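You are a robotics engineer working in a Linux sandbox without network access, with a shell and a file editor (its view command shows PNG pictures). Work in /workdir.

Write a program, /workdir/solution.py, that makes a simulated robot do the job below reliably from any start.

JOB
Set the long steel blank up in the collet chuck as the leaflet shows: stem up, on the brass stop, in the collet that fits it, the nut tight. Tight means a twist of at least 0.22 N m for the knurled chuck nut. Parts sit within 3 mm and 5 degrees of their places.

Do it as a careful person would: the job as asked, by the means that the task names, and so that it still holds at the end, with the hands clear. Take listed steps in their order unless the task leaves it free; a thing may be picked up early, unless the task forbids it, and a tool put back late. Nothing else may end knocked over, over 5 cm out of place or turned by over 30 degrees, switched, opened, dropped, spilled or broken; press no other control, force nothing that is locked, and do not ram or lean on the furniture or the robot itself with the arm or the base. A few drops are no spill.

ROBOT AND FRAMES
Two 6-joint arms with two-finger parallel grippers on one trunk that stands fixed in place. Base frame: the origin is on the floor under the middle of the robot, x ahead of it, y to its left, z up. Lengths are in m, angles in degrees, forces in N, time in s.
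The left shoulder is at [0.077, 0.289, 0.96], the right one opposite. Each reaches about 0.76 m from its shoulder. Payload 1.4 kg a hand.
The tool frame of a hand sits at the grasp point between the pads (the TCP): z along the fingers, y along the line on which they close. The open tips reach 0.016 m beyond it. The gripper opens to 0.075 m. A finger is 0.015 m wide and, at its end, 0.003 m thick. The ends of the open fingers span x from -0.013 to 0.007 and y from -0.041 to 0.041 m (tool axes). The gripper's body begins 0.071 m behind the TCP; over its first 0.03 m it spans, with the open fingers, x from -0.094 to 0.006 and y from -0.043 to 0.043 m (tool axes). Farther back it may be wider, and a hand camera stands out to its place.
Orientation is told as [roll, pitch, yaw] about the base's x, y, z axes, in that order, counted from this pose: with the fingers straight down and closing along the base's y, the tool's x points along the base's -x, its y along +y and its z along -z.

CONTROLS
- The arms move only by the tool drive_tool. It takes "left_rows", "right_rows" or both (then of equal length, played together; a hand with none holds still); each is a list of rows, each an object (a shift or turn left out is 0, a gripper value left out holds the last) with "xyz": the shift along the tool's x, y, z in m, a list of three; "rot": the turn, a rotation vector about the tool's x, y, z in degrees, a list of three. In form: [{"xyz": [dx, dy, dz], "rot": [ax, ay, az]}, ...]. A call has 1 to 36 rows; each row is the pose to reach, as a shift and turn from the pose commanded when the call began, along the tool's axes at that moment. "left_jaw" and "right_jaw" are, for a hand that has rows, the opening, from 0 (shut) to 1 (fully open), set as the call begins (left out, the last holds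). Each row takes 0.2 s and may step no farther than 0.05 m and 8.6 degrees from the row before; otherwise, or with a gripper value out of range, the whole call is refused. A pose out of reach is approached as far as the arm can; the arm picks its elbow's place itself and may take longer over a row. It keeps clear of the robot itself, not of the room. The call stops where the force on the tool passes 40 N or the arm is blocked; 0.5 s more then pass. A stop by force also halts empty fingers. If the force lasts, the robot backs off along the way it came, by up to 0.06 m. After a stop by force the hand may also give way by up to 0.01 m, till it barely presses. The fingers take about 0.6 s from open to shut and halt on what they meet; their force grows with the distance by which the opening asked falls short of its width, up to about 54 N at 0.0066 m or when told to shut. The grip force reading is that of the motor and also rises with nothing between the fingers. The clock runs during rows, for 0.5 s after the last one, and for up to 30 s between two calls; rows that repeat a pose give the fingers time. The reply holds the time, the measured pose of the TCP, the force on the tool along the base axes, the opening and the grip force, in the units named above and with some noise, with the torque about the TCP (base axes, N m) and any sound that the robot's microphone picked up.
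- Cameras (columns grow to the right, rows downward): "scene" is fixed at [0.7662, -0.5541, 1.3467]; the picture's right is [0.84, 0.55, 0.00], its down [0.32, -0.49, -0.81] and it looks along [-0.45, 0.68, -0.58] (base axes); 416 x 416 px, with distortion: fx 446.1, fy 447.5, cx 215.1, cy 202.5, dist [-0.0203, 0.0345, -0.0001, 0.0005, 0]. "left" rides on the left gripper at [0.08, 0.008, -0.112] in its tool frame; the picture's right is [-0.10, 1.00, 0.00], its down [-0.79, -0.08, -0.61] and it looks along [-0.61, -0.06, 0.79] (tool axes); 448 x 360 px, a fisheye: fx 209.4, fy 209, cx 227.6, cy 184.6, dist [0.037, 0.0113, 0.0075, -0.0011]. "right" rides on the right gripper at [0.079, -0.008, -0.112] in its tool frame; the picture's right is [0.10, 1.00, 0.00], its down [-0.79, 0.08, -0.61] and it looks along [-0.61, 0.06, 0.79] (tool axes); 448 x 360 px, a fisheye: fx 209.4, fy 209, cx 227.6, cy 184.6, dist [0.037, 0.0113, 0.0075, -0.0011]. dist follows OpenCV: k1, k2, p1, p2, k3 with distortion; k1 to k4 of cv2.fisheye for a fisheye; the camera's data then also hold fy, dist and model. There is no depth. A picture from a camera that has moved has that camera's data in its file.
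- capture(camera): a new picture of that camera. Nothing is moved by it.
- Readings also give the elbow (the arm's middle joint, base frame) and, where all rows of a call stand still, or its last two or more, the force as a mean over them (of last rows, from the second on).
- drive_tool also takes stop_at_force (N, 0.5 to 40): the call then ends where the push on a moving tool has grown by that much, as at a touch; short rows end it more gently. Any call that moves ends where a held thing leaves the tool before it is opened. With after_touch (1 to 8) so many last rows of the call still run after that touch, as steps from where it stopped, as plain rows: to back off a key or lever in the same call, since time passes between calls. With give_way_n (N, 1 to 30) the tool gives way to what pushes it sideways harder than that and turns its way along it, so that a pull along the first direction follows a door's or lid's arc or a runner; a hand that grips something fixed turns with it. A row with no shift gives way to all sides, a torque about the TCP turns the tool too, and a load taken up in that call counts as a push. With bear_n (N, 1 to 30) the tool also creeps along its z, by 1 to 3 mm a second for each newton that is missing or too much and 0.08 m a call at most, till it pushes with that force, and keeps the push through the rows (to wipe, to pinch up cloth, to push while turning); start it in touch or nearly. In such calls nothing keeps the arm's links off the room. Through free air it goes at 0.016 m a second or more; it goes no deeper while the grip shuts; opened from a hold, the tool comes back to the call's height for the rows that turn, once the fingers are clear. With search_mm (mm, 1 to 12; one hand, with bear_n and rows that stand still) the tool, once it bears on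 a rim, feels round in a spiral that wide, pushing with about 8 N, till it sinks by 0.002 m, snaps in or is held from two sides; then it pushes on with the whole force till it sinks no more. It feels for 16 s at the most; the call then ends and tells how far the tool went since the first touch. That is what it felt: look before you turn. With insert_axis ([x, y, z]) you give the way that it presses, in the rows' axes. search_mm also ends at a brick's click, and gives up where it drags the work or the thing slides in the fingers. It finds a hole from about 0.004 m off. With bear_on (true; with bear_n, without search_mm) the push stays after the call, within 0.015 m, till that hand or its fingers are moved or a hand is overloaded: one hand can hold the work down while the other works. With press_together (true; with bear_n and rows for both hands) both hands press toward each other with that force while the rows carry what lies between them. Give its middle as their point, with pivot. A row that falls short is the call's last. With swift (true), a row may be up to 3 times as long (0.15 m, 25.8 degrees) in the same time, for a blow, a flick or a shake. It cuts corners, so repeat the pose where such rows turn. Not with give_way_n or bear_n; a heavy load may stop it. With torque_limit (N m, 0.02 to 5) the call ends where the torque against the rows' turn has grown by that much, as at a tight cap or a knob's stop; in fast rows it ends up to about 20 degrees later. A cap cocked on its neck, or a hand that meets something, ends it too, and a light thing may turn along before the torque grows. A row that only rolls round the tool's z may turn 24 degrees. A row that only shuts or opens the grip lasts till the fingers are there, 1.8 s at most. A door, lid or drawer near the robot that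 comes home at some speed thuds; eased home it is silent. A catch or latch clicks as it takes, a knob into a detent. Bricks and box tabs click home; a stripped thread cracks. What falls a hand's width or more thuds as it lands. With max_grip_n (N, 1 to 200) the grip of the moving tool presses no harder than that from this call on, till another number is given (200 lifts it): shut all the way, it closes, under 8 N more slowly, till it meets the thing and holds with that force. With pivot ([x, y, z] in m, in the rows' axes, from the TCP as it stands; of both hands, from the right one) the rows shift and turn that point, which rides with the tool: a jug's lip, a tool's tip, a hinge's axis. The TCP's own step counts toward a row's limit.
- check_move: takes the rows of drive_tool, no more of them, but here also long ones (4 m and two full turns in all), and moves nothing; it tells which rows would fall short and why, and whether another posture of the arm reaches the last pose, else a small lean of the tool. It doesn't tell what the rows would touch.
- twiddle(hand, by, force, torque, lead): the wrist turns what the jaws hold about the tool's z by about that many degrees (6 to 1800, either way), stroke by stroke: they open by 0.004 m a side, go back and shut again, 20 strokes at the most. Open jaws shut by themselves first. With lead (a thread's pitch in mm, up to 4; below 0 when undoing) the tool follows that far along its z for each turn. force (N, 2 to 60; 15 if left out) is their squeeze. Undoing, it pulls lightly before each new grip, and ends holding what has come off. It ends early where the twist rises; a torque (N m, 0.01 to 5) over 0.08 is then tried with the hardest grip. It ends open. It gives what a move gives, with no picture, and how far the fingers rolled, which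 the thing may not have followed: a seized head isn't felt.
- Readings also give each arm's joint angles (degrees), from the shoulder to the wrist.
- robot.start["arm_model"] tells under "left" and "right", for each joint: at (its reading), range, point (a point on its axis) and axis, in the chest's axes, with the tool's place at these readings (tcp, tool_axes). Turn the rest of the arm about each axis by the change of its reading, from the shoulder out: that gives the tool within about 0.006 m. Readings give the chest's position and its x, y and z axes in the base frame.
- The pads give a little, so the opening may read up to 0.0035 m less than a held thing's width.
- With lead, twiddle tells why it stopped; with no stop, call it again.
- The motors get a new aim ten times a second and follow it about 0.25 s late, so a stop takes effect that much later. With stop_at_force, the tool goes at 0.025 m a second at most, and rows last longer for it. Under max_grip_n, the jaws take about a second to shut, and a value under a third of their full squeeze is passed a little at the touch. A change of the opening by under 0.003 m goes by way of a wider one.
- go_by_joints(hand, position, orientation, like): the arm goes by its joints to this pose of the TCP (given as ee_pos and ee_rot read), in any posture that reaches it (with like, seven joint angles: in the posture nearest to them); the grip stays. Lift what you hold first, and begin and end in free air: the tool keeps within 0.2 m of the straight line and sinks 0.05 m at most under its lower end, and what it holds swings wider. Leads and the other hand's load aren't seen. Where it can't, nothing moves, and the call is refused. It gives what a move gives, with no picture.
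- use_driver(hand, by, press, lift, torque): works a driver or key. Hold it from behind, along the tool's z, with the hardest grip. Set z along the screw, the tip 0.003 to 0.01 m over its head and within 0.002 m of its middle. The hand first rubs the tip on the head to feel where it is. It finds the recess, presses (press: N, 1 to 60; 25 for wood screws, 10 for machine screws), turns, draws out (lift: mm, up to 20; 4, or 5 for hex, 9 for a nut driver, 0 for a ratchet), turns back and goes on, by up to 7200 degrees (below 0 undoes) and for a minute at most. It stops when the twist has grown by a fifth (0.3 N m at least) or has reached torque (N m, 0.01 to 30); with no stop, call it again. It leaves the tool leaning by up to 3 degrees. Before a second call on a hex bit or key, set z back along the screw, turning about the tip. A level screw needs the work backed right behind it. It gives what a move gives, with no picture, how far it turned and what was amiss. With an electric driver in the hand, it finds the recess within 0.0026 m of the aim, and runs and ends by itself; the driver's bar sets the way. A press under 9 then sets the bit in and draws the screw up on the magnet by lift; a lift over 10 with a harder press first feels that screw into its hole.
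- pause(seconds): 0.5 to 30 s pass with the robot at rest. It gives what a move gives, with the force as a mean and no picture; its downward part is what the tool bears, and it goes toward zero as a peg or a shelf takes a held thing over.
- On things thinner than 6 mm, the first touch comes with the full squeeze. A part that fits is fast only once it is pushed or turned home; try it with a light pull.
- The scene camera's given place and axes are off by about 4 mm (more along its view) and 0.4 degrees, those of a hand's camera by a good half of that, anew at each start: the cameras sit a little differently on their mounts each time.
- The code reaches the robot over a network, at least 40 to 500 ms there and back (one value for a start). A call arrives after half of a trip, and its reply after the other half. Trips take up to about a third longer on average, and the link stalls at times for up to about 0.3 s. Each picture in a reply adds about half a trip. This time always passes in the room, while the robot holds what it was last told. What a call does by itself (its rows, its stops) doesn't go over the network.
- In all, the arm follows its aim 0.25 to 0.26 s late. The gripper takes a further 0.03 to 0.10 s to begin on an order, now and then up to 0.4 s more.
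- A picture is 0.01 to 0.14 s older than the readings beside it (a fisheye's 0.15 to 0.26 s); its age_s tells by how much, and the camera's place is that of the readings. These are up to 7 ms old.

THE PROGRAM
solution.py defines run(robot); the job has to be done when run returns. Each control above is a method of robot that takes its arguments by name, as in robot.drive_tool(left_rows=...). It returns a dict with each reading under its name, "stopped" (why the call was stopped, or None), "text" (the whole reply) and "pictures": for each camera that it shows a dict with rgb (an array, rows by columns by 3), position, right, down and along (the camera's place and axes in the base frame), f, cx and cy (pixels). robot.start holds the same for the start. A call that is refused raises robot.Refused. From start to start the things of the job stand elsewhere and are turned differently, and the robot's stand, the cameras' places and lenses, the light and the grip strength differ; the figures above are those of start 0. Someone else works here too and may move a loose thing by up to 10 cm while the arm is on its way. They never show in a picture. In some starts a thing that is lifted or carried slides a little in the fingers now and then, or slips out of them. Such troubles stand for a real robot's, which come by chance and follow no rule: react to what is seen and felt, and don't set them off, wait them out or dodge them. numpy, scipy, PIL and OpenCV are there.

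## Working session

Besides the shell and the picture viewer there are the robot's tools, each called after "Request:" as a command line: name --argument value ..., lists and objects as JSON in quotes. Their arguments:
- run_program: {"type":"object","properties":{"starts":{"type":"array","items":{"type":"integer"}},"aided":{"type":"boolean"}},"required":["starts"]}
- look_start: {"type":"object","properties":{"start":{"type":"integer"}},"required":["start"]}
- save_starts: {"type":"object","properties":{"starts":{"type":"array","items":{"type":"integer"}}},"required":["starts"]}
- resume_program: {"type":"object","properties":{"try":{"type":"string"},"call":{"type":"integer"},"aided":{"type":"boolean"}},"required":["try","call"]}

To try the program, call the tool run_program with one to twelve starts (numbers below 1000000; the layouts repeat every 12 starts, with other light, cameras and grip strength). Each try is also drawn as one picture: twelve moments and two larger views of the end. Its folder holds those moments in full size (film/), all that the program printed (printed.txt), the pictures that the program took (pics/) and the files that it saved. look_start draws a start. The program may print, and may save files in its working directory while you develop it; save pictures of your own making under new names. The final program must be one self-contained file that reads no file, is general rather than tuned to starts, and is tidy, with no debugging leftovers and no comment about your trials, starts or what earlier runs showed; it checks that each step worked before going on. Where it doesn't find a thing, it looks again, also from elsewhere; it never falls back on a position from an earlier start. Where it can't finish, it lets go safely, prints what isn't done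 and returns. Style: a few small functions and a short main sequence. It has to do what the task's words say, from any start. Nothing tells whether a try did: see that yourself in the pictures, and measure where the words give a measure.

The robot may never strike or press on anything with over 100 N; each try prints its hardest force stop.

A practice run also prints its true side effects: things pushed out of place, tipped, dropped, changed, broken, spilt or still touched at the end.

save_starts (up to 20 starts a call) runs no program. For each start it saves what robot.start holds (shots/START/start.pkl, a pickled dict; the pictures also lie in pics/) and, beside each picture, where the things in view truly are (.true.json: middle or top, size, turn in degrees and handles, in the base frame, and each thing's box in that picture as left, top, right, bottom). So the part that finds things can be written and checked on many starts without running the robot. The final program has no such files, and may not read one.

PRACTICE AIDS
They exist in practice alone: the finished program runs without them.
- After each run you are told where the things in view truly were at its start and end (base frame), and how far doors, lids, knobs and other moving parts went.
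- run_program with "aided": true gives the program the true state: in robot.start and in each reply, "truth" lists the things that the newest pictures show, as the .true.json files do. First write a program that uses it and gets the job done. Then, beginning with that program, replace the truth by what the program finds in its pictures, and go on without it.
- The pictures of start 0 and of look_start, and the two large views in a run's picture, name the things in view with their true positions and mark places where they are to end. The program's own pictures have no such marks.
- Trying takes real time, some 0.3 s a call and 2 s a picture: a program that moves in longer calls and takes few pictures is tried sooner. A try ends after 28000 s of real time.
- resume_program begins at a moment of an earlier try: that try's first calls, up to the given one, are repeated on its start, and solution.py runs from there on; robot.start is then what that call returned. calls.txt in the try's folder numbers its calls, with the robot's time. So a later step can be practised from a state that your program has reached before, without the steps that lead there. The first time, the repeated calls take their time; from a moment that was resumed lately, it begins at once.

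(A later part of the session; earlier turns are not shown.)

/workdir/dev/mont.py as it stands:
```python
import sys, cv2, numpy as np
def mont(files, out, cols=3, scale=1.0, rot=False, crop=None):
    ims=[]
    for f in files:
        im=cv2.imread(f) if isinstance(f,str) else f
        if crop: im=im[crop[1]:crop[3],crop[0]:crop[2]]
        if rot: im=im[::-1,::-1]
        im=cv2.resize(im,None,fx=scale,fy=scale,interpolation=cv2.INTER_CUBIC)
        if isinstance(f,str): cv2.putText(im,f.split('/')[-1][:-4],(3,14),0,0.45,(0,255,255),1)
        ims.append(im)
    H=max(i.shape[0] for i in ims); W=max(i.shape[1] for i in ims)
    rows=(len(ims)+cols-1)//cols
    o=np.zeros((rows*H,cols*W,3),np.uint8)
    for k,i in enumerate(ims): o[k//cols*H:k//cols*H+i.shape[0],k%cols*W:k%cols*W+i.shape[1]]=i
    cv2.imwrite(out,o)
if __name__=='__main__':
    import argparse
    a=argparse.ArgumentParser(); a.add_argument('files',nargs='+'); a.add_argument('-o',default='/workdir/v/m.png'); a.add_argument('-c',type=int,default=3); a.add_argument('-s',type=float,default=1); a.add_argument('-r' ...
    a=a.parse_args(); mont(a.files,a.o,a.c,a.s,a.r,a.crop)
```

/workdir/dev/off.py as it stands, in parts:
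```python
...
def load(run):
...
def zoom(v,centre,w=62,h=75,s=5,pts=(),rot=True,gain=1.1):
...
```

```bash
cd /workdir; cat dev/p3.py
```

```text
# ---------------------------------------------------------------- the parts

def margins(x, y, z, roll, pitch):
    """How far a part may be shifted (mm) and tilted (degrees) about the place where it is gripped."""
    return np.array([x * MM, y * MM, z * MM, roll * DEG, pitch * DEG, 1e-6])


LOOSE = margins(4, 4, 4, 8, 8)


class Patch:
    """A turned piece of a part: its colour, the share of it that has this colour, and what it is seen on."""

    def __init__(self, colour, fill, ground, radius, low, high):
        self.colour, self.fill, self.ground, self.middle = colour, fill, ground, (low + high) / 2 * MM * Z
        circle = heading(np.arange(12) * 30 * DEG)
        heights = np.interp(circle[:, :1], [-0.7, 0.7], [low, high]) * Z
        self.probes = np.r_[0.7 * radius * circle + 0.85 * heights + 0.15 * heights.mean(0),
                            (radius + 5) * circle + heights + 3 * circle[:, :1] * Z] * MM

    def likeness(self, views, places, axis):
        """For each of these places of the part's foot, how much the views look like the piece there."""
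        total, weight = 0, 0.2 * len(views) ** 0.5
        for view in views:
            sight = places - view.camera()[:3, 3]
            side = unit(np.cross(axis, sight))
            axes = np.stack([np.cross(axis, side) * np.sign(sight @ axis)[:, None], side, axis + 0 * side], 1)
            colours = view.colours(places[:, None] + self.probes @ axes)
            seen, same, ground = (mask.reshape(-1, 2, 12).mean(2).T for mask in
                                  (np.isfinite(colours[0]), self.colour(*colours), self.ground(*colours)))
            (inside, outside), ground = same / (seen + 1e-3), ground[1] / (seen[1] + 1e-3)
            like = np.minimum(inside / self.fill, 1) * (1 - outside) ** 2 * np.minimum(0.45 + ground, 1)
            total, weight = total + like * seen.prod(0), weight + seen.prod(0)
        return total / weight


class Outline:
    """The outline of a convex turned piece of a part, at which a tint falls off."""

    def __init__(self, tint, *profile):
        self.tint, self.solid = tint, turned_solid(*profile)

    def marks(self, view, frame):
        """Points of the part along the outline in a view, and the outward normals in the picture."""
        pixels = view.pixels(placed(frame, self.solid))
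        hull = cv2.convexHull(np.float32(pixels), returnPoints=False)[:, 0]
        hull = np.r_[hull, hull[0]]
        sides = np.diff(pixels[hull], axis=0)
        run = np.r_[0, np.cumsum(norm(sides, axis=1))]
        spots = np.arange(0.01, run[-1], 2.5)
        points = np.transpose([np.interp(spots, run, column) for column in self.solid[hull].T])
        return points, unit(sides[np.searchsorted(run, spots) - 1] @ [[0, -1], [1, 0]])

    def contrast(self, view, pixels, normals):
        fall = view.tone(self.tint, pixels - normals) - view.tone(self.tint, pixels + normals)
        return np.clip(np.nan_to_num(fall if fall.ndim == 2 else norm(fall, axis=2)) / 25, -0.3, 1 / self.tint.ndim)


class Band(Outline):
    """A painted band round a part; its two edges show where it faces the camera."""

    def marks(self, view, frame):
        first, second = self.solid.reshape(2, -1, 3)
        face = unit(np.cross(np.cross(Z, first), second - first))
        shown = (face * unit(placed(inv(frame), view.camera()[:3, 3]) - first)).sum(1) > 0.3
        points, across = np.r_[first[shown], second[shown]], np.r_[second[shown], first[shown]]
        here, onward, beyond = (view.pixels(placed(frame, at)) for at in (points, points + np.cross(Z, points) / 99, across))
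        normals = unit(onward - here) @ [[0, -1], [1, 0]]
        return points, normals * np.sign(((here - beyond) * normals).sum(1, keepdims=True))


class Part:
    """A turned part. Its frame lies at its foot, z along its axis. Sizes are given in mm: where it is gripped,
    and how high its foot is where it stands, where it meets the chuck, where it is let go and where it sits."""

    def __init__(self, belief, name, sizes, heights, patch, outlines, body=None, sleeve=None):
        self.belief, self.name, self.patch, self.outlines, self.body, self.sleeve = belief, name, patch, outlines, body, sleeve
        self.radius, self.length, self.grip = np.multiply(sizes, MM)
        self.stand, self.rim, self.drop, self.seat = np.multiply(heights, MM)
        self.rim_spheres = turned_solid((sizes[0] - 3, 3), (sizes[0] - 3, sizes[1] / 3))[::8]
        self.anchor, self.holder, self.fallen = None, None, False

    def put(self, frame, doubt, holder=None):
        """Take the part to be at this pose, within these margins."""
        self.anchor, self.holder = inv(holder.tcp()) @ frame if holder else frame, holder
        self.belief.put(self.name, np.zeros(6), doubt)

    def conform(self, sigma):
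        """If the part is where it was put, within these margins, hold it to that; tell whether it is."""
        off = self.belief[self.name]
        doubt = self.belief.spread(self.name) + np.diag(sigma ** 2 + margins(0.7, 0.7, 0.7, 1.5, 1.5) ** 2)
        log('  conform', self.name, round(off @ inv(doubt) @ off, 1), (off[:5] / [MM, MM, MM, DEG, DEG]).round(1))
        if off @ inv(doubt) @ off > 16:
            return False
        self.belief.update([self.name], lambda: (self.belief[self.name] / sigma)[:, None] / 10, trust=10)
        return True

    def rests_flat(self):
        return self.conform(margins(1, 99, 99, 99, 1) if self.frame()[2, 2] < 0.7 else margins(99, 99, 0.8, 0.5, 0.5))

    def frame(self):
        frame = self.anchor @ pose(self.grip * Z) @ pose(*self.belief[self.name].reshape(2, 3)) @ pose(-self.grip * Z)
        return self.holder.tcp() @ frame if self.holder else frame

    def foot(self):
        return self.frame()[:3, 3]

    def looks(self, frame):
        """The patches and the outlines that the part shows at a pose."""
        if frame[2, 2] < 0.7:
            return [self.patch] + [self.body] * bool(self.body), self.outlines
        if self.sleeve and not self.holder and abs(frame[2, 3] - BENCH - self.stand) < 0.007:
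            return [self.patch, self.sleeve[0]], self.outlines + self.sleeve[1:] * (not self.fallen)
        return [self.patch], self.outlines

    def posts(self):
        frame = self.frame()
        spine = placed(frame, np.linspace(0, self.length * Z, 6)[0 if frame[2, 2] < 0.9 else 5:])
        return [(x, y, self.radius, z + self.radius * norm(frame[:2, 2])) for x, y, z in spine]

    def attitudes(self):
        """The poses in which it can rest, on the bench or on a board."""
        if not self.fallen:
            return [pose((BENCH + self.stand) * Z)]
        lying = pose(self.radius * Z, (82 if self.name == "collet" else 90) * DEG * Y) @ pose(-self.grip * Z)
        return ([pose((BENCH + level) * Z) for level in (0, BOARD)]
                + [pose((BENCH + level) * Z, turn * DEG * Z) @ lying for level in (0, BOARD) for turn in range(0, 360, 15)])


def make_parts(belief):
    return [Part(belief, "stop", (8.3, 30, 23), (0, 76, 64, 20), Patch(is_brass, 0.9, is_green, 8, 0, 30),
                 [Outline(YELLOW, (6.8, 0), (7.8, 1), (7.8, 28.5), (6.4, 29.8))]),
            Part(belief, "collet", (13, 36, 30), (0, 76, 56, 50), Patch(is_red, 0.35, is_green, 12.8, 26, 36),
                 [Band(RED, (10.25, 35.8), (7.55, 35.8)), Band(RED, (12.3, 25.7), (12.8, 29.5)),
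                  Outline(ANY_TINT, (8.35, 0), (12.8, 29), (10.1, 35.8))], body=Patch(is_steel, 0.6, is_green, 10, 0, 22)),
            Part(belief, "blank", (6, 85, 55), (10, 86, 52, 50), Patch(is_black, 0.3, lambda r, g, b: g > 55, 2.1, 66, 85),
                 [Outline(-BRIGHT, (2.1, 67.3), (2.1, 84.4)), Outline(ANY_TINT, (5, 0), (5.8, 1), (5.8, 62.6), (2.1, 67.3))],
                 body=Patch(is_steel, 0.6, is_green, 6, 0, 60),
                 sleeve=[Patch(is_white, 0.55, is_grey, 10.5, 0, 15), Outline(BRIGHT, (10.8, 2), (10.8, 15.9))]),
            Part(belief, "nut", (21, 26, 15), (0, 93, 70, 68), Patch(is_black, 0.85, is_green, 21, 0, 24),
                 [Outline(-BRIGHT, (20.9, 0), (20.9, 20), (16.5, 25.3)), Outline(ANY_TINT, (7.1, 25.3))])]


def spot(bench, views, part, step=2 * MM):
    """Search views of the work place for a part: (likeness, frame)."""
    centre, best, hits = bench.chuck(0) + 0.08 * bench.leaflet[:3, 0], (0, None), {}
    for attitude in part.attitudes():
        middle = placed(attitude, part.patch.middle)
        level = round(middle[2], 3)
        if level not in hits:
            places = grid(np.r_[centre[:2], middle[2]], 0.36, step)
            votes = sum(cv2.dilate(np.uint8(part.patch.colour(*colours)), np.ones((11, 11))) - 0.5 * np.isfinite(colours[0])
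                        for colours in (view.colours(places) for view in views))
            hits[level] = places[(votes > 0) & bench.vacant(places)]
        feet, patches = hits[level] + attitude[:3, 3] - middle, part.looks(attitude)[0]
        if len(feet):
            like = np.prod([patch.likeness(views, feet, attitude[:3, 2]) for patch in patches], 0) ** (1 / len(patches))
            peak = (norm(feet - feet[like.argmax()], axis=1) < 0.007) & (like >= 0.9 * like.max())
            if like.max() > best[0]:
                best = like.max(), pose(feet[peak].mean(0), rotvec(attitude))
    log('spot', part.name, round(best[0], 2), *([] if best[1] is None else [best[1][:3, 3].round(4) * 1000, best[1][:3, 2]]), tr(part.name))
    return best


GUESSES = np.random.default_rng(0).normal(size=(1000, 6))


def snap(view, part, outlines):
    """The likely change of a part's pose at which its outlines meet the most contrast in a view."""
    frame, camera, best = part.frame(), view.camera(), np.zeros((1, 6))
    marks = [outline.marks(view, frame) for outline in outlines]
    root = np.linalg.cholesky(part.belief.spread(part.name) + np.diag([1, 1, 1, 0, 0, 0]) * MM ** 2)
    for spread in (1.2, 0.4, 0.15):
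        guesses = np.r_[best, np.resize(best, GUESSES.shape) + spread * GUESSES]
        shift, turn = np.split((guesses @ root.T)[:, None], 2, axis=2)
        score = -0.005 * (guesses ** 2).sum(1) * sum(len(points) for points, _ in marks)
        for outline, (points, normals) in zip(outlines, marks):
            moved = placed(frame, points + shift + np.cross(turn, points - part.grip * Z))
            score += outline.contrast(view, view.pixels(moved, camera), normals).sum(1)
        best = guesses[np.argsort(-score)[:5]]
    return root @ best[0]


def fit(view, part):
    """Fit a part's outlines to a view; tell whether enough of them was found there."""
    belief, outlines = part.belief, part.looks(part.frame())[1]
    belief.put("swell", np.zeros(3), 0.35)
    belief.loosen(part.name, margins(0.5, 0.5, 0.5, 0.1, 0.1))
    prior = belief.mean.copy(), belief.cov
    belief.mean[belief.slots[part.name]] += snap(view, part, outlines)
    for reach in (2.5, 2):
        rows, in_sight = [], []
        for n, outline in enumerate(outlines):
            points, normals = outline.marks(view, part.frame())
            pixels = view.pixels(placed(part.frame(), points))
            found, steep = steepest(lambda at: view.tone(outline.tint, at, 200), pixels, normals, reach)
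            rows.append(np.c_[points, normals, found, np.full(len(found), n)][steep > 5])
            in_sight += list(np.isfinite(view.at(pixels)[:, 0]))
        points, normals, found, which = np.split(np.concatenate(rows), [3, 5, 7], axis=1)
        belief.mean, belief.cov = prior[0].copy(), prior[1]
        if len(points) < 12 or np.mean(in_sight) < (0.3 if part.holder else 0.6):
            return False

        def misfit():
            miss = (view.pixels(placed(part.frame(), points)) - found) * normals
            return (miss.sum(1, keepdims=True) + belief["swell"][which.astype(int)]) / 0.3

        belief.update([part.name, "swell"], misfit, trust=0.3)
    share = (abs(misfit()) < 2.5).sum() / sum(in_sight)
    note_fit(view, part, found, points, share, misfit(), which)
    if share < 0.4:
        belief.mean, belief.cov = prior
    return share >= 0.4


def locate(bench, views, part, least=0.45):
    """Search the whole work place for a part; tell whether it was found."""
    like, frame = spot(bench, views, part)
    if like < least:
        return False
    part.put(frame, LOOSE)
    fits = [fit(view, part) for view in sorted(views, key=lambda view: norm((view.camera() - frame)[:3, 3]))]
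    part.belief.loosen(part.name, margins(3, 3, 1, 0.3, 0.3) if part.rests_flat() and not part.fallen else LOOSE)
    log('locate', part.name, np.int32(fits))
    return any(fits)


def hunt(bench, part):
    """Look for a part from several sides: where it last was, then all over the work place."""
    last = [] if part.anchor is None else [part.foot()]
    for point in last + [bench.chuck(0) + bench.leaflet[:3, :2] @ spot for spot in ((0.08, 0), (0.1, -0.15), (0.08, 0.12))]:
        point = np.r_[point[:2], BENCH + 0.02]
        arm = min(bench.arms, key=lambda arm: abs(point[1] - 0.3 * arm.sign) - 0.2 * arm.calibrated - 0.2 * (arm is bench.arm))
        use(bench, arm)
        views = [bench.look(arm)]
        for turn in (-35, 0, 35):
            goals = (vantage(bench, arm, point, bearing(arm, point) + turn * DEG, 5 * DEG, back) for back in (0.13, 0.2, 0.27))
            goal = next((goal for goal in goals if goal is not None), None)
            if goal is not None:
                travel(bench, arm, goal, JAW)
                views.append(bench.look(arm))
        for other in bench.loose:
            if other is not part:
                locate(bench, views, other, 0.7)
        if locate(bench, views, part):
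            return
        part.fallen = True
    raise Trouble(f"the {part.name} was not found")
```

```bash
cd /workdir; cat dev/p4.py; cat dev/dbg.py; cat dev/b.sh dev/o.sh dev/ed.py
```

```text
# ---------------------------------------------------------------- taking a part

PAD, SQUEEZE, BUMP = 0.009, 40, 22


def use(bench, arm):
    """Make an arm the working one."""
    if arm is not bench.arm:
        park(bench, bench.arm)
        bench.arm = arm
    if not arm.calibrated:
        if not sight_chuck(bench, arm, bench.chuck(0.012)):
            bench.arms.remove(arm)
            raise Trouble(f"the {arm.side} hand does not see the chuck")
        calibrate(bench, arm)


def grip_at(height, yaw, lean):
    """The pose of the TCP, in a part's frame, with the pads at this height."""
    return hand_pose(height * Z, yaw * DEG, lean * DEG) @ pose(-PAD * Z)


def backed(tcp):
    """The pose from which the hand comes to a grip."""
    return pose(0.018 * Z) @ tcp @ pose(-0.03 * Z)


def effort(bench, arm, poses, width, but):
    """How awkward it is to work through these poses."""
    total = 0
    for tcp in poses:
        total += strain(bench, arm, tcp, width, but) if total < np.inf else 0
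    return total + norm(arm.readings_at(poses[0])[4:]) ** 2 / 4 if total < np.inf else total


def plan_seating(bench, arm, part, grip):
    """The best pose of a part, held with this grip, where it is let go in the chuck: (effort, frame)."""
    frames = [pose(bench.chuck(part.drop), turn * DEG * Z) for turn in range(0, 360, 10)]
    return min(((effort(bench, arm, [frame @ grip, pose(0.07 * Z) @ frame @ grip], 2 * part.radius + 0.012, ["nose"]), frame)
                for frame in frames), key=lambda option: option[0])


def grips(part):
    """The poses in which the hand could hold a part, the fingertips clear of what it rests on."""
    frame = part.frame()
    lying = frame[2, 2] < 0.7
    level = np.arctan2(frame[2, 1], frame[2, 0]) / DEG
    for yaw in (level, level + 180) if lying else range(0, 360, 10):
        for lean in range(-75, 76, 5) if lying else range(-20, 56, 5):
            tcp = frame @ grip_at(part.grip, yaw, lean)
            spare = placed(tcp, FINGER[1:3])[:, 2].min() - placed(frame, part.grip * Z)[2] + part.radius
            yield pose(max(0, 0.002 - spare) * lying * Z) @ tcp, lean


def plan_grip(bench, part):
    """The arm and the grip, in the part's frame, that serve best both to take the part and to seat it."""
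    options, width = [], 2 * part.radius + 0.018
    for arm in bench.arms:
        seating = {}
        for tcp, lean in grips(part):
            taking = effort(bench, arm, [tcp, backed(tcp), pose(0.025 * Z) @ tcp], width, [part.name])
            if taking < np.inf:
                if lean not in seating:
                    seating[lean] = plan_seating(bench, arm, part, grip_at(part.grip, 0, lean))[0] + abs(lean) / 15
                options.append((taking + seating[lean] + (arm is not bench.arm), arm, inv(part.frame()) @ tcp, lean, taking))
    best = min(options, key=lambda option: option[0], default=[np.inf])
    if best[0] == np.inf:
        raise Trouble(f"the {part.name} is out of reach")
    log('plan', part.name, best[1].side, best[3], np.array(best[::4]), best[1].readings_at(part.frame() @ best[2]) / DEG)
    return best[1], best[2], width


def watch(bench, arm, part):
    """Look at a part that rests somewhere; it must still be there."""
    view = bench.look(arm)
    found = fit(view, part)
    like = part.patch.likeness([view], part.foot()[None], part.frame()[:3, 2])[0]
    log('  like', round(like, 2))
    if not found or like < 0.1:
        raise Lost(f"the {part.name} is not where it was")
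    part.rests_flat()


def settle(arm, miss, tolerance):
    """Shift the hand until miss(), the way that it has still to go, is short; tell whether it came there untouched."""
    for attempt in range(6):
        way = miss()
        log('   miss', way * 1000)
        if norm(way / tolerance) < MM * (1 + attempt / 3):
            return True
        if arm.drive(arm.line(pose(way * (0.7 if attempt else 1)) @ arm.tcp(), 0.003), stop_at_force=BUMP):
            break
    return False


def pick(bench, part):
    def miss():
        watch(bench, arm, part)
        return (part.frame() @ grip - arm.tcp())[:3, 3]

    for _ in range(3):
        (arm, grip, width), planned = plan_grip(bench, part), part.frame()
        use(bench, arm)
        travel(bench, arm, backed(planned @ grip), width)
        watch(bench, arm, part)
        if norm(rotvec(inv(planned) @ part.frame())) < 5 * DEG:
            break
    arm.drive(arm.line(part.frame() @ grip @ pose(-0.015 * Z), 0.005), stop_at_force=BUMP)
    watch(bench, arm, part)
    arm.drive(arm.line(part.frame() @ grip, 0.005), stop_at_force=BUMP)
    if settle(arm, miss, (1.3, 1.3, 2)):
        arm.drive([arm.tcp()] * 2, 0, max_grip_n=SQUEEZE)
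    log('width', arm.width * 1000)
    if abs(arm.width + 0.001 - 2 * part.radius) > 0.003:
        arm.drive([arm.tcp()] * 2 + arm.line(backed(arm.tcp()), 0.008), width)
        raise Lost(f"the fingers did not get the {part.name}")
    held = inv(arm.tcp()) @ part.frame()
    held = pose(placed(held, part.grip * Z) * [1, 0, 1], np.arctan2(held[0, 2], held[2, 2]) * Y) @ pose(-part.grip * Z)
    part.put(arm.tcp() @ held, IN_HAND, arm)
    arm.held = part
    arm.drive(arm.line(pose(0.025 * Z) @ arm.tcp(), 0.005))
    return arm


# ---------------------------------------------------------------- seating a part

IN_HAND, SLID = margins(0.6, 0.2, 0.8, 0.3, 0.8), margins(2, 0.2, 4, 0.3, 5)


def track(bench, arm, part):
    """Look how a part sits in the fingers."""
    view = bench.look(arm)
    bench.belief.put(part.name, np.zeros(6), SLID)
    fit(view, part)
    if not part.conform(IN_HAND):
        log('SLID')
        part.put(part.frame(), IN_HAND, arm)
    note_held(bench, part)


def insert(bench, arm, part):
    """Carry a part to the chuck and lower it into place."""
    def miss():
        track(bench, arm, part)
        return bench.chuck(part.rim + 0.006) - part.foot()

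    def lower(height):
        goal = pose((height - part.drop) * Z) @ frame @ inv(part.frame()) @ arm.tcp()
        return not arm.drive(arm.line(goal, 0.004), stop_at_force=9 + 4 * attempt)

    top = max(post[3] for post in bench.posts["nose"]) - BENCH
    for attempt in range(3):
        grip = inv(part.frame()) @ arm.tcp()
        frame = plan_seating(bench, arm, part, grip)[1]
        travel(bench, arm, pose((top + 0.02 - part.drop) * Z) @ frame @ grip)
        track(bench, arm, part)
        frame[:3, 3] = bench.chuck(part.drop)
        if lower(part.rim + 0.006) and settle(arm, miss, (0.6, 0.6, 4) if part.name in ("blank", "nut") else (1, 1, 4)):
            stopped = arm.drive(arm.line(pose(bench.chuck(part.drop - 0.001) - part.foot()) @ arm.tcp(), 0.003), stop_at_force=9 + 4 * attempt)
            log('insert', bool(stopped), (part.foot() - bench.chuck(0)) * 1000, arm.force)
            if part.foot()[2] < BENCH + part.drop + 0.005:
                return
    raise Trouble(f"the {part.name} does not go in")


def inspect(bench, arm, part):
    """Look at a part in the chuck; tell how high its foot is there."""
    view = bench.look(arm)
    part.put(pose(bench.chuck(part.seat)), margins(0.1, 0.1, 4, 2, 2))
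    fit(view, part)
    return part.foot()[2] - BENCH


def seat(bench, part):
    """Bring a part into the chuck, wherever it is and whatever becomes of it on the way."""
    lost = part.anchor is None
    for _ in range(7):
        if lost:
            hunt(bench, part)
        try:
            arm = pick(bench, part)
            insert(bench, arm, part)
        except Lost as trouble:
            print(trouble)
            log('LOST', trouble)
            lost = True
            continue
        arm.let_go()
        arm.drive(arm.line(backed(arm.tcp()), 0.008))
        inspect(bench, arm, part)
        log_truth()
        bench.loose.remove(part)
        bench.posts["nose"].append((*bench.chuck(0)[:2], part.radius, BENCH + part.seat + part.length))
        return
    raise Trouble(f"the {part.name} could not be brought to the chuck")


# ---------------------------------------------------------------- the nut

PITCH, TWIST, TIGHT_AT, STEP = 1.5 * MM, 0.4, 0.064, 6


def plan_stroke(bench, nut):
    """The arm that turns the nut best, and the yaws of the hand through a stroke."""
    options = []
    for arm in bench.arms:
        cost = [effort(bench, arm, [pose(bench.chuck(height)) @ grip_at(nut.grip, yaw, 0) for height in (TIGHT_AT, 0.095)],
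                       0.054, ["nose"]) for yaw in range(0, 360, STEP)] * 2
        options += [(max(cost[first:first + count]) + 40 / count + 0.5 * (arm is not bench.arm), arm,
                     STEP * np.arange(first, first + count)[::-1]) for first in range(360 // STEP) for count in range(5, 26)]
    best = min(options, key=lambda option: option[0])
    if best[0] == np.inf:
        raise Trouble("no hand reaches the nut from above")
    log('stroke plan', best[1].side, best[0], best[2][[0, -1]])
    return best[1:]


def tighten(bench, nut):
    """Screw the nut down stroke by stroke until it holds the twist."""
    def at(yaw):
        return pose(bench.chuck(level + (yaw - yaws[0]) / 360 * PITCH)) @ grip_at(nut.grip, yaw, 0)

    arm, yaws = plan_stroke(bench, nut)
    level, turned = nut.seat, 0
    use(bench, arm)
    travel(bench, arm, pose(0.027 * Z) @ at(yaws[0]), 0.054)
    bench.look(arm)
    arm.drive(arm.line(at(yaws[0]), 0.005), stop_at_force=BUMP)
    while turned < 6 * 360:
        level = inspect(bench, arm, nut)
        arm.drive([at(yaws[0])] * 2, 0, max_grip_n=SQUEEZE)
        stopped = arm.drive([at(yaw) for yaw in yaws[1:]], torque_limit=TWIST)
        stroke = -rotvec(arm.tcp() @ inv(at(yaws[0])))[2] / DEG
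        turned += stroke
        log('stroke', stroke, turned, arm.torque, arm.force)
        twists = []
        if stopped:
            for _ in range(6):
                arm.drive([arm.tcp() @ pose(turn=2 * DEG * Z)] * 2)
                twists.append(arm.torque[2])
            log('twists', twists)
            stroke = -rotvec(arm.tcp() @ inv(at(yaws[0])))[2] / DEG
        arm.drive([arm.tcp()], 0.054)
        arm.drive([at(yaw) for yaw in np.linspace(yaws[0] - stroke, yaws[0], int(abs(stroke) / 7) + 2)[1:]])
        if twists and np.median(twists[-3:]) > TWIST - 0.05:
            level = inspect(bench, arm, nut)
            print('tight', round(turned), round(level * 1000, 1), np.array(twists))
            arm.drive(arm.line(pose(0.027 * Z) @ arm.tcp(), 0.008))
            return
    raise Trouble("the nut does not come tight")


def run(robot):
    bench = Bench(robot)
    survey(bench)
    parts = list(bench.loose)
    for part in parts:
        seat(bench, part)
    tighten(bench, parts[-1])
    park(bench, bench.arm)


# ---- development wrapper
import pickle as _pickle, time as _time, traceback as _tb
np.set_printoptions(suppress=True, linewidth=220, precision=2)
DBG = {'log': [], 'out': [], 'truth': {}}
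def log(*a): DBG['out'].append(f"[{len(DBG['log'])}] " + ' '.join(' '.join(str(x).split()) for x in a))
class _Rec:
    def __init__(s, robot):
        s.robot, s.start, s.Refused = robot, robot.start, robot.Refused
        DBG['truth'].update({t['name']: t for t in robot.start.get('truth', [])})
    def __getattr__(s, name):
        def call(**kw):
            r = getattr(s.robot, name)(**kw)
            DBG['log'].append([name, kw, r])
            DBG['truth'].update({t['name']: t for t in r.get('truth', [])})
            extra = [l for l in r['text'].split('\n') if not l.startswith(('left', 'right', 'chest', 'clock', 'taken'))]
            if r['stopped'] or extra: log('   !', name, r['stopped'], extra)
            return r
        return call
_register = Bench.register
def _reg(self, view, seen):
    px = view.pixels(list(seen.values())); P = lambda: view.pixels(np.array([p for _, p in self.landmarks()])[list(seen)])
    a = norm(P() - px, axis=1); t = view.hand(); _register(self, view, seen); d = view.hand()
    DBG['log'][-1][2]['seen'] = ([self.landmarks()[i][0] for i in seen], list(seen), px)
    log('  reg', view.arm.side[0], ''.join(map(str, seen)), a.max().round(1), norm(P() - px, axis=1).max().round(1), ((d[:3, 3] - t[:3, 3]) * 1000).round(1))
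Bench.register = _reg
_look = Bench.look
def _lk(self, arm):
    v = _look(self, arm); DBG['log'][-1][2]['est'] = dict(q=v.q, width=v.width, hand=v.hand(), mount=arm.mount(), chuck=self.belief['chuck'], belief=(self.belief.mean.copy(), self.belief.cov.copy(), dict(self.belief.slots)))
    return v
Bench.look = _lk
TN = {'stop': 'depth stop', 'collet': 'red-ringed collet', 'blank': 'long steel blank', 'nut': 'knurled chuck nut'}
def tr(n):
    t = DBG['truth'].get(TN[n]); return t and f"{n}:{np.round(np.array(t['centre']) * 1000)} tilt {t['tilt']} yaw {t['yaw']}"
def log_truth(): log('truth', *[tr(n) for n in TN])
def note_fit(view, part, found, points, share, miss, which):
    DBG['last'] = (found, points, miss, which)
    f = part.frame(); DBG['log'][-1][2].setdefault('fits', []).append((part.name, f, found, view.pixels(placed(f, points)), view.pixels(placed(f, part.length / 2 * Z)), share))
    log('  fit', part.name, round(share, 2), 'mid', (placed(f, part.length / 2 * Z) * 1000).round(1), 'd', (part.belief[part.name][:5] / [MM, MM, MM, DEG, DEG]).round(1), 'swell', part.belief['swell'].round(1), tr(part.name))
def note_held(bench, part):
    t = DBG['truth'].get(TN[part.name]); c = DBG['truth'].get('collet board')
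    if not t: return
    ch = placed(pose(c['centre'], c['yaw'] * DEG * Z), [0.160, -0.054, 0]); f = part.frame()
    e = placed(f, part.length / 2 * Z) - bench.chuck(0) - (t['centre'] - np.r_[ch[:2], BENCH])
    log('  held', part.name, 'err', (e * 1000).round(1), 'tilt', round(np.degrees(np.arccos(f[2, 2])), 1), t['tilt'], 'foot', ((part.foot() - bench.chuck(0)) * 1000).round(1))
_run = run
def run(robot):
    DBG.update(log=[], out=[], truth={}); t = _time.process_time()
    try: _run(_Rec(robot))
    except Exception as e: DBG['out'].append(_tb.format_exc()); print('CRASH', repr(e)[:200])
    log('cpu', _time.process_time() - t)
    open('out.txt', 'w').write('\n'.join(DBG['out']) + '\n')
    _pickle.dump((robot.start, DBG['log']), open('log.pkl', 'wb'))
cd /workdir/dev; cat p1.py p2.py p3.py p4.py dbg.py > ../solution.py
#!/bin/sh
# o.sh RUN first last
grep -v ' reg ' /workdir/runs/$1/out.txt | grep '^\[' | sed -E 's/swell \[[^]]*\]//; s/ tilt 0 yaw[^ ]* [-0-9.]*//g; s/ \[ ?-?0\. -?0\. 1\.\]//; s/stopped in row ([0-9]+) \([a-z]+ hand\): the (force|held thing|torque)[^[]*/STOP(\1 \2) /; s/\[.stopped in.*//' | awk -F'[][]' -v a=${2:-0} -v b=${3:-9999} '$2>=a && $2<=b' | cut -c1-160
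def ed(f,*pairs):
    f='/workdir/dev/'+f; p=open(f).read()
    for a,b in zip(pairs[::2],pairs[1::2]):
        assert p.count(a)==1,(p.count(a),a[:70]); p=p.replace(a,b)
    open(f,'w').write(p)
def sec(f,a,b,new):
    f='/workdir/dev/'+f; p=open(f).read(); i=p.index(a); j=p.index(b,i+1) if b else len(p)
    open(f,'w').write(p[:i]+new+p[j:])
```

```bash
cd /workdir; ls runs | tail -12; grep -n 'plan blank' runs/019_start9/out.txt | head -2; sh dev/o.sh 019_start9 | awk '/plan blank/{f=1} f' | head -70
```

```text
016_start7
016_start8
016_start9
017_start0
017_start3
017_start4
017_start9
018_start4
019_start0
019_start3
019_start4
019_start9
108:[84] plan blank left 30 [2. 0.] [-24.99 64.09 51.94 34.67 -4.1 2.14]
[84] plan blank left 30 [2. 0.] [-24.99 64.09 51.94 34.67 -4.1 2.14]
[87] fit blank 0.55 mid [589.8 40.5 772.3] d [-8.4 0. -0.2 -0.6 -0.9]  blank:[587. 38. 772.]
[87] like 0.2
[87] conform blank 0.5 [-8.4 0. -0.2 -0.6 -0.9]
[90] fit blank 0.64 mid [590.6 41.2 772.1] d [-7.6 0.6 -0.4 -0.3 -0.6]  blank:[587. 38. 772.]
[90] like 0.7
[90] conform blank 0.3 [-7.6 0.6 -0.4 -0.3 -0.6]
[93] fit blank 0.62 mid [591.1 41. 771.8] d [-7. 0.4 -0.7 -0.2 -0.5]  blank:[587. 38. 772.]
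[93] like 0.58
[93] conform blank 0.5 [-7. 0.4 -0.7 -0.2 -0.5]
[93] miss [-1.4 0.85 -1.59]
[96] fit blank 0.62 mid [591.3 41.1 772.2] d [-6.8 0.5 -0.3 -0.2 -0.4]  blank:[587. 38. 772.]
[96] like 0.37
[96] conform blank 0.2 [-6.8 0.5 -0.3 -0.2 -0.4]
[96] miss [ 2.15 -0.49 2.89]
[99] fit blank 0.61 mid [591.3 41.1 771.8] d [-6.8 0.4 -0.7 -0.1 -0.4]  blank:[587. 38. 772.]
[99] like 0.58
[99] conform blank 0.5 [-6.8 0.4 -0.7 -0.1 -0.4]
[99] miss [-1.02 1.22 -1. ]
[100] width 11.0
[105] fit blank 0.48 mid [400.5 11.5 869. ] d [-0.1 0.2 -0.5 0.1 5.8]  blank:[398. 9. 870.]
[105] conform blank 8.4 [-0.1 0.2 -0.5 0.1 5.8]
[105] held blank err [-4.4 0.9 -0.9] tilt 2.3 0 foot [ -3. 1.2 106.6]
[108] fit blank 0.61 mid [399.3 10. 853.5] d [-1.3 0.3 -0.5 0.3 10.4]  blank:[399. 7. 855.] tilt 2 yaw -13.0
[108] conform blank 31.4 [-1.3 0.3 -0.5 0.3 10.4]
[108] SLID
[108] held blank err [-6.7 1.4 -1.5] tilt 8.3 2 foot [-8.8 0.2 91.4]
[108] miss [ 8.77 -0.2 0.6 ]
[111] fit blank 0.57 mid [408.9 7.9 854.5] d [ 0.6 -0. 0.2 0.2 -1.8]  blank:[407. 5. 856.] tilt 2 yaw -13.0
[111] conform blank 1.3 [ 0.6 -0. 0.2 0.2 -1.8]
[111] held blank err [-5.5 1.2 -1.3] tilt 7.0 2 foot [ 1.3 -1.9 92.5]
[111] miss [-1.32 1.91 -0.5 ]
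[114] fit blank 0.54 mid [408.7 9.2 852.9] d [ 1.2 -0.1 0.2 -0.1 -2.8]  blank:[406. 7. 854.] tilt 2 yaw -13.0
[114] conform blank 3.5 [ 1.2 -0.1 0.2 -0.1 -2.8]
[114] held blank err [-5.3 0.6 -0.7] tilt 6.7 2 foot [ 0.8 -0.5 91.1]
[114] miss [-0.8 0.53 0.94]
[115] ! drive_tool STOP(5 force) 
[115] insert True [ 2.36 0.16 84.79] [-1.1 1.1 -0.3]
[118] fit blank 0.48 mid [399.2 11.5 868.5] d [-0.7 -0. 0.4 0.3 1.6]  blank:[399. 9. 870.] tilt 7 yaw -13.0
[118] conform blank 1.1 [-0.7 -0. 0.4 0.3 1.6]
[118] held blank err [-6.1 0.8 -1.7] tilt 2.6 7 foot [ -4. 0.9 105.8]
[121] fit blank 0.47 mid [402.7 10.5 853.6] d [-0.7 -0.1 0.4 0.2 1.7]  blank:[403. 8. 855.] tilt 10 yaw -13.0
[121] conform blank 1.2 [-0.7 -0.1 0.4 0.2 1.7]
[121] held blank err [-6.8 0.8 -1.6] tilt 0.4 10 foot [ 1. 0.2 90.9]
[121] miss [-1.05 -0.23 1.13]
[124] fit blank 0.47 mid [402.3 10.5 853.3] d [-0.2 -0.1 0.4 0.1 -0.5]  blank:[401. 8. 855.] tilt 10 yaw -13.0
[124] conform blank 0.2 [-0.2 -0.1 0.4 0.1 -0.5]
[124] held blank err [-5.5 0.8 -1.7] tilt 0.6 10 foot [ 0.9 0.4 90.8]
[124] miss [-0.93 -0.36 1.22]
[127] fit blank 0.52 mid [402. 9.4 853.7] d [ 0.3 -0.1 0.3 -0. -1.5]  blank:[401. 7. 855.] tilt 10 yaw -14.0
[127] conform blank 0.8 [ 0.3 -0.1 0.3 -0. -1.5]
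[127] held blank err [-6.1 0.7 -1.3] tilt 1.1 10 foot [ 0.7 -0.7 91.3]
[127] miss [-0.72 0.72 0.74]
[130] fit blank 0.49 mid [401. 9.8 854.6] d [ 0. -0.1 0.3 0.1 -0.3]  blank:[400. 7. 856.] tilt 10 yaw -14.0
[130] conform blank 0.1 [ 0. -0.1 0.3 0.1 -0.3]
[130] held blank err [-5.9 1. -1.4] tilt 0.6 10 foot [-0.5 -0.4 92.1]
[130] miss [ 0.46 0.37 -0.1 ]
[131] ! drive_tool STOP(8 force) 
[131] insert True [ 3.46 0.58 83.44] [-1.2 1.1 0.1]
[134] fit blank 0.58 mid [399.9 9.2 869.2] d [ 1.4 -0.2 1.3 -0.1 -6.8]  blank:[395. 7. 870.] tilt 5 yaw -14.0
[134] conform blank 15.9 [ 1.4 -0.2 1.3 -0.1 -6.8]
[134] held blank err [-3. 0.6 -0.7] tilt 1.9 5 foot [ -1.5 -1.2 106.8]
[137] fit blank 0.58 mid [402.7 9.6 853.6] d [ 0.5 -0.2 1. 0.1 -2.2]  blank:[400. 7. 855.] tilt 3 yaw -14.0
[137] conform blank 2.6 [ 0.5 -0.2 1. 0.1 -2.2]
[137] held blank err [-4.5 0.9 -1.4] tilt 1.9 3 foot [-0.9 -0.9 91.1]
[137] miss [0.85 0.89 0.85]
[140] fit blank 0.59 mid [403.1 10.2 853.4] d [ 0.4 -0.2 1. 0.1 -1.7]  blank:[400. 8. 855.] tilt 3 yaw -14.0
[140] conform blank 1.8 [ 0.4 -0.2 1. 0.1 -1.7]
[140] held blank err [-4. 0.5 -1.6] tilt 2.2 3 foot [-0.6 -0.1 90.9]
[140] miss [0.58 0.11 1.12]
```

```bash
cd /workdir; cat dev/off.py dev/fits.py dev/partpics.py dev/moved.py
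```

```text
import sys,pickle,os,glob; sys.path.insert(0,'/workdir'); sys.path.insert(0,'/workdir/dev')
from solution import *
import solution as S
from mont import mont
class R0:
    def __init__(s,start): s.start=start
def load(run):
    start,L=pickle.load(open(glob.glob(f'/workdir/runs/{run}/log.pkl')[0],'rb'))
    b=Bench(R0(start)); V=[]
    for i,(name,kw,r) in enumerate(L):
        if name=='capture':
            c=kw['camera']; arm={'left':b.arms[0],'right':b.arms[1]}.get(c)
            v=View(r['pictures'][c],arm); v.i=i+1; v.r=r; v.name=c; V.append(v)
        elif 'left_ee_pos' in r:
            for a in b.arms: a.note(r)
    return b,V,L
def restore(b,v):
    m,c,s=v.r['est']['belief']; b.belief.mean,b.belief.cov,b.belief.slots=m.copy(),c.copy(),{k:x for k,x in s.items() if k!='swell'}
def bgr(x): return np.ascontiguousarray(np.clip(np.nan_to_num(x),0,255).astype(np.uint8)[...,::-1])
def zoom(v,centre,w=62,h=75,s=5,pts=(),rot=True,gain=1.1):
    c=(v.pixels(centre) if len(centre)==3 else np.array(centre)).round().astype(int)
    im=cv2.copyMakeBorder(bgr(v.rgb*gain),300,300,300,300,0)[300+c[1]-h:300+c[1]+h,300+c[0]-w:300+c[0]+w]
    im=cv2.resize(im,None,fx=s,fy=s,interpolation=cv2.INTER_CUBIC)
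    cols=[(0,255,255),(255,0,255),(0,255,0),(255,128,0)]
    for k,P in enumerate(pts):
        P=np.asarray(P)
        for p in (v.pixels(P) if P.shape[-1]==3 else P):
            q=(p-c+[w,h]+.5)*s-.5; cv2.circle(im,(int(round(q[0])),int(round(q[1]))),1,cols[k%4],-1)
    return np.ascontiguousarray(im[::-1,::-1]) if rot else im
TN={'stop':'depth stop','collet':'red-ringed collet','blank':'long steel blank','nut':'knurled chuck nut'}
def truth(L,upto=None):
    T={}
    for n,kw,r in L[:upto]: T.update({t['name']:t for t in r.get('truth',[])})
    return T
def recal(run,n=8):
    b,V,L=load(run); scene=V[0]; near=next(chuck_candidates([scene])); b.leaflet=find_leaflet([scene],near); S.DBG['log']=[[0,0,{}]]
    for k in range(1,len(V),8):
        W=V[k:k+8]; arm=W[0].arm
        if k>n or arm.calibrated or len(W)<8: break
        it=iter(W)
        def view():
            v=next(it); arm.q=v.q; keep = np.exp(-abs(arm.q - arm.seen_at).max() / (30 * DEG) - 0.06); b.belief.loosen(arm.errors[2], arm.PLAY*[2,1,1,1,1,1] * np.sqrt(1 - keep ** 2), keep); arm.seen_at=arm.q; return v
        arm.view=view; t=S.travel; S.travel=lambda *a:None; va=S.vantage; S.vantage=lambda *a:1
        S.sight_chuck(b,arm,near); S.calibrate(b,arm); S.travel=t; S.vantage=va
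    return b,V,L
# montage of the fits of a run: fits.py RUN [first [last [half-size [cols [step]]]]]
from off import *
a=[int(x) for x in sys.argv[2:]]; lo,hi,h,cols,st=a+[0,9999,50,6,1][len(a):]
b,V,L=load(sys.argv[1]); tiles=[]; c=None
for v in V:
    if not lo<=v.i<=hi or v.arm is None: continue
    F=v.r.get('fits',[])
    if F: c=F[-1][4]
    elif c is None and lo==0: continue
    elif 'est' in v.r: restore(b,v); c=v.pixels(b.chuck(.08),v.r['est']['hand']@v.r['est']['mount'])
    else: continue
    t=zoom(v,np.clip(c,0,440),h,h,min(8,950/h/cols),pts=[F[-1][2],F[-1][3]] if F else [],gain=1.3); cv2.putText(t,f"{v.i}"+(f" {F[-1][5]:.2f}" if F else ''),(2,14),0,.5,(0,255,255)); tiles.append(t)
mont(tiles[::st],'/workdir/v/m.png',cols,1)
# partpics.py part half cols step run...
from off import *
name=sys.argv[1]; h,cols,st=map(int,sys.argv[2:5]); tiles=[]
for run in sys.argv[5:]:
    b,V,L=load(run)
    for v in V:
        F=[f for f in v.r.get('fits',[]) if f[0]==name]
        if F:
            t=zoom(v,np.clip(F[-1][4],0,440),h,h,min(8,950/h/cols),pts=[F[-1][2],F[-1][3]] if os.environ.get('PTS') else [],gain=1.2); cv2.putText(t,f"{run[9:]}:{v.i} {F[-1][5]:.2f}",(2,14),0,.5,(0,255,255)); tiles.append(t)
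mont(tiles[::st][:cols*5],'/workdir/v/m.png',cols,1)
# moved.py RUN : force stops and things that moved
from off import *
for run in sys.argv[1:]:
    start,L=pickle.load(open(f'/workdir/runs/{run}/log.pkl','rb')); T={t['name']:t for t in start['truth']}; print(run)
    for i,(n,kw,r) in enumerate(L):
        if r['stopped']:
            s='left' if 'left_rows' in kw else 'right'
            print(' ',i+1,s,r['stopped'][8:60],r[s+'_contact_force'],r[s+'_joint angles'] if 0 else '',r[s+'_ee_pos'])
        for t in r.get('truth',[]):
            o=T.get(t['name'],t); T[t['name']]=t
            if norm(np.subtract(t['centre'],o['centre']))>.0015 and (t['name'] not in TN.values() or os.environ.get('ALL')): print(' ',i+1,'MOVED',t['name'],o['centre'],t['centre'],t['tilt'])
```

```bash
cd /workdir/dev; cat > t24.py <<'E'
from off import *
tiles=[]
for run,ids in (('019_start9',(99,105,108)),('019_start0',()),('019_start3',()),('019_start4',())):
    b,V,L=load(run)
    W=[v for v in V if any(f[0]=='blank' for f in v.r.get('fits',[]))]
    held=[k for k,v in enumerate(W) if v.width<0.013]
    for v in [W[held[0]-1],W[held[0]],W[held[1]]]:
        F=[f for f in v.r['fits'] if f[0]=='blank'][-1]
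        t=zoom(v,np.clip(F[4],0,440),30,75,5,gain=1.2); cv2.putText(t,f"{run[9:]}:{v.i}",(2,14),0,.5,(0,255,255)); tiles.append(t)
mont(tiles,'/workdir/v/m.png',6,1)
E
OMP_NUM_THREADS=1 python t24.py
```

```text
(no output)
```

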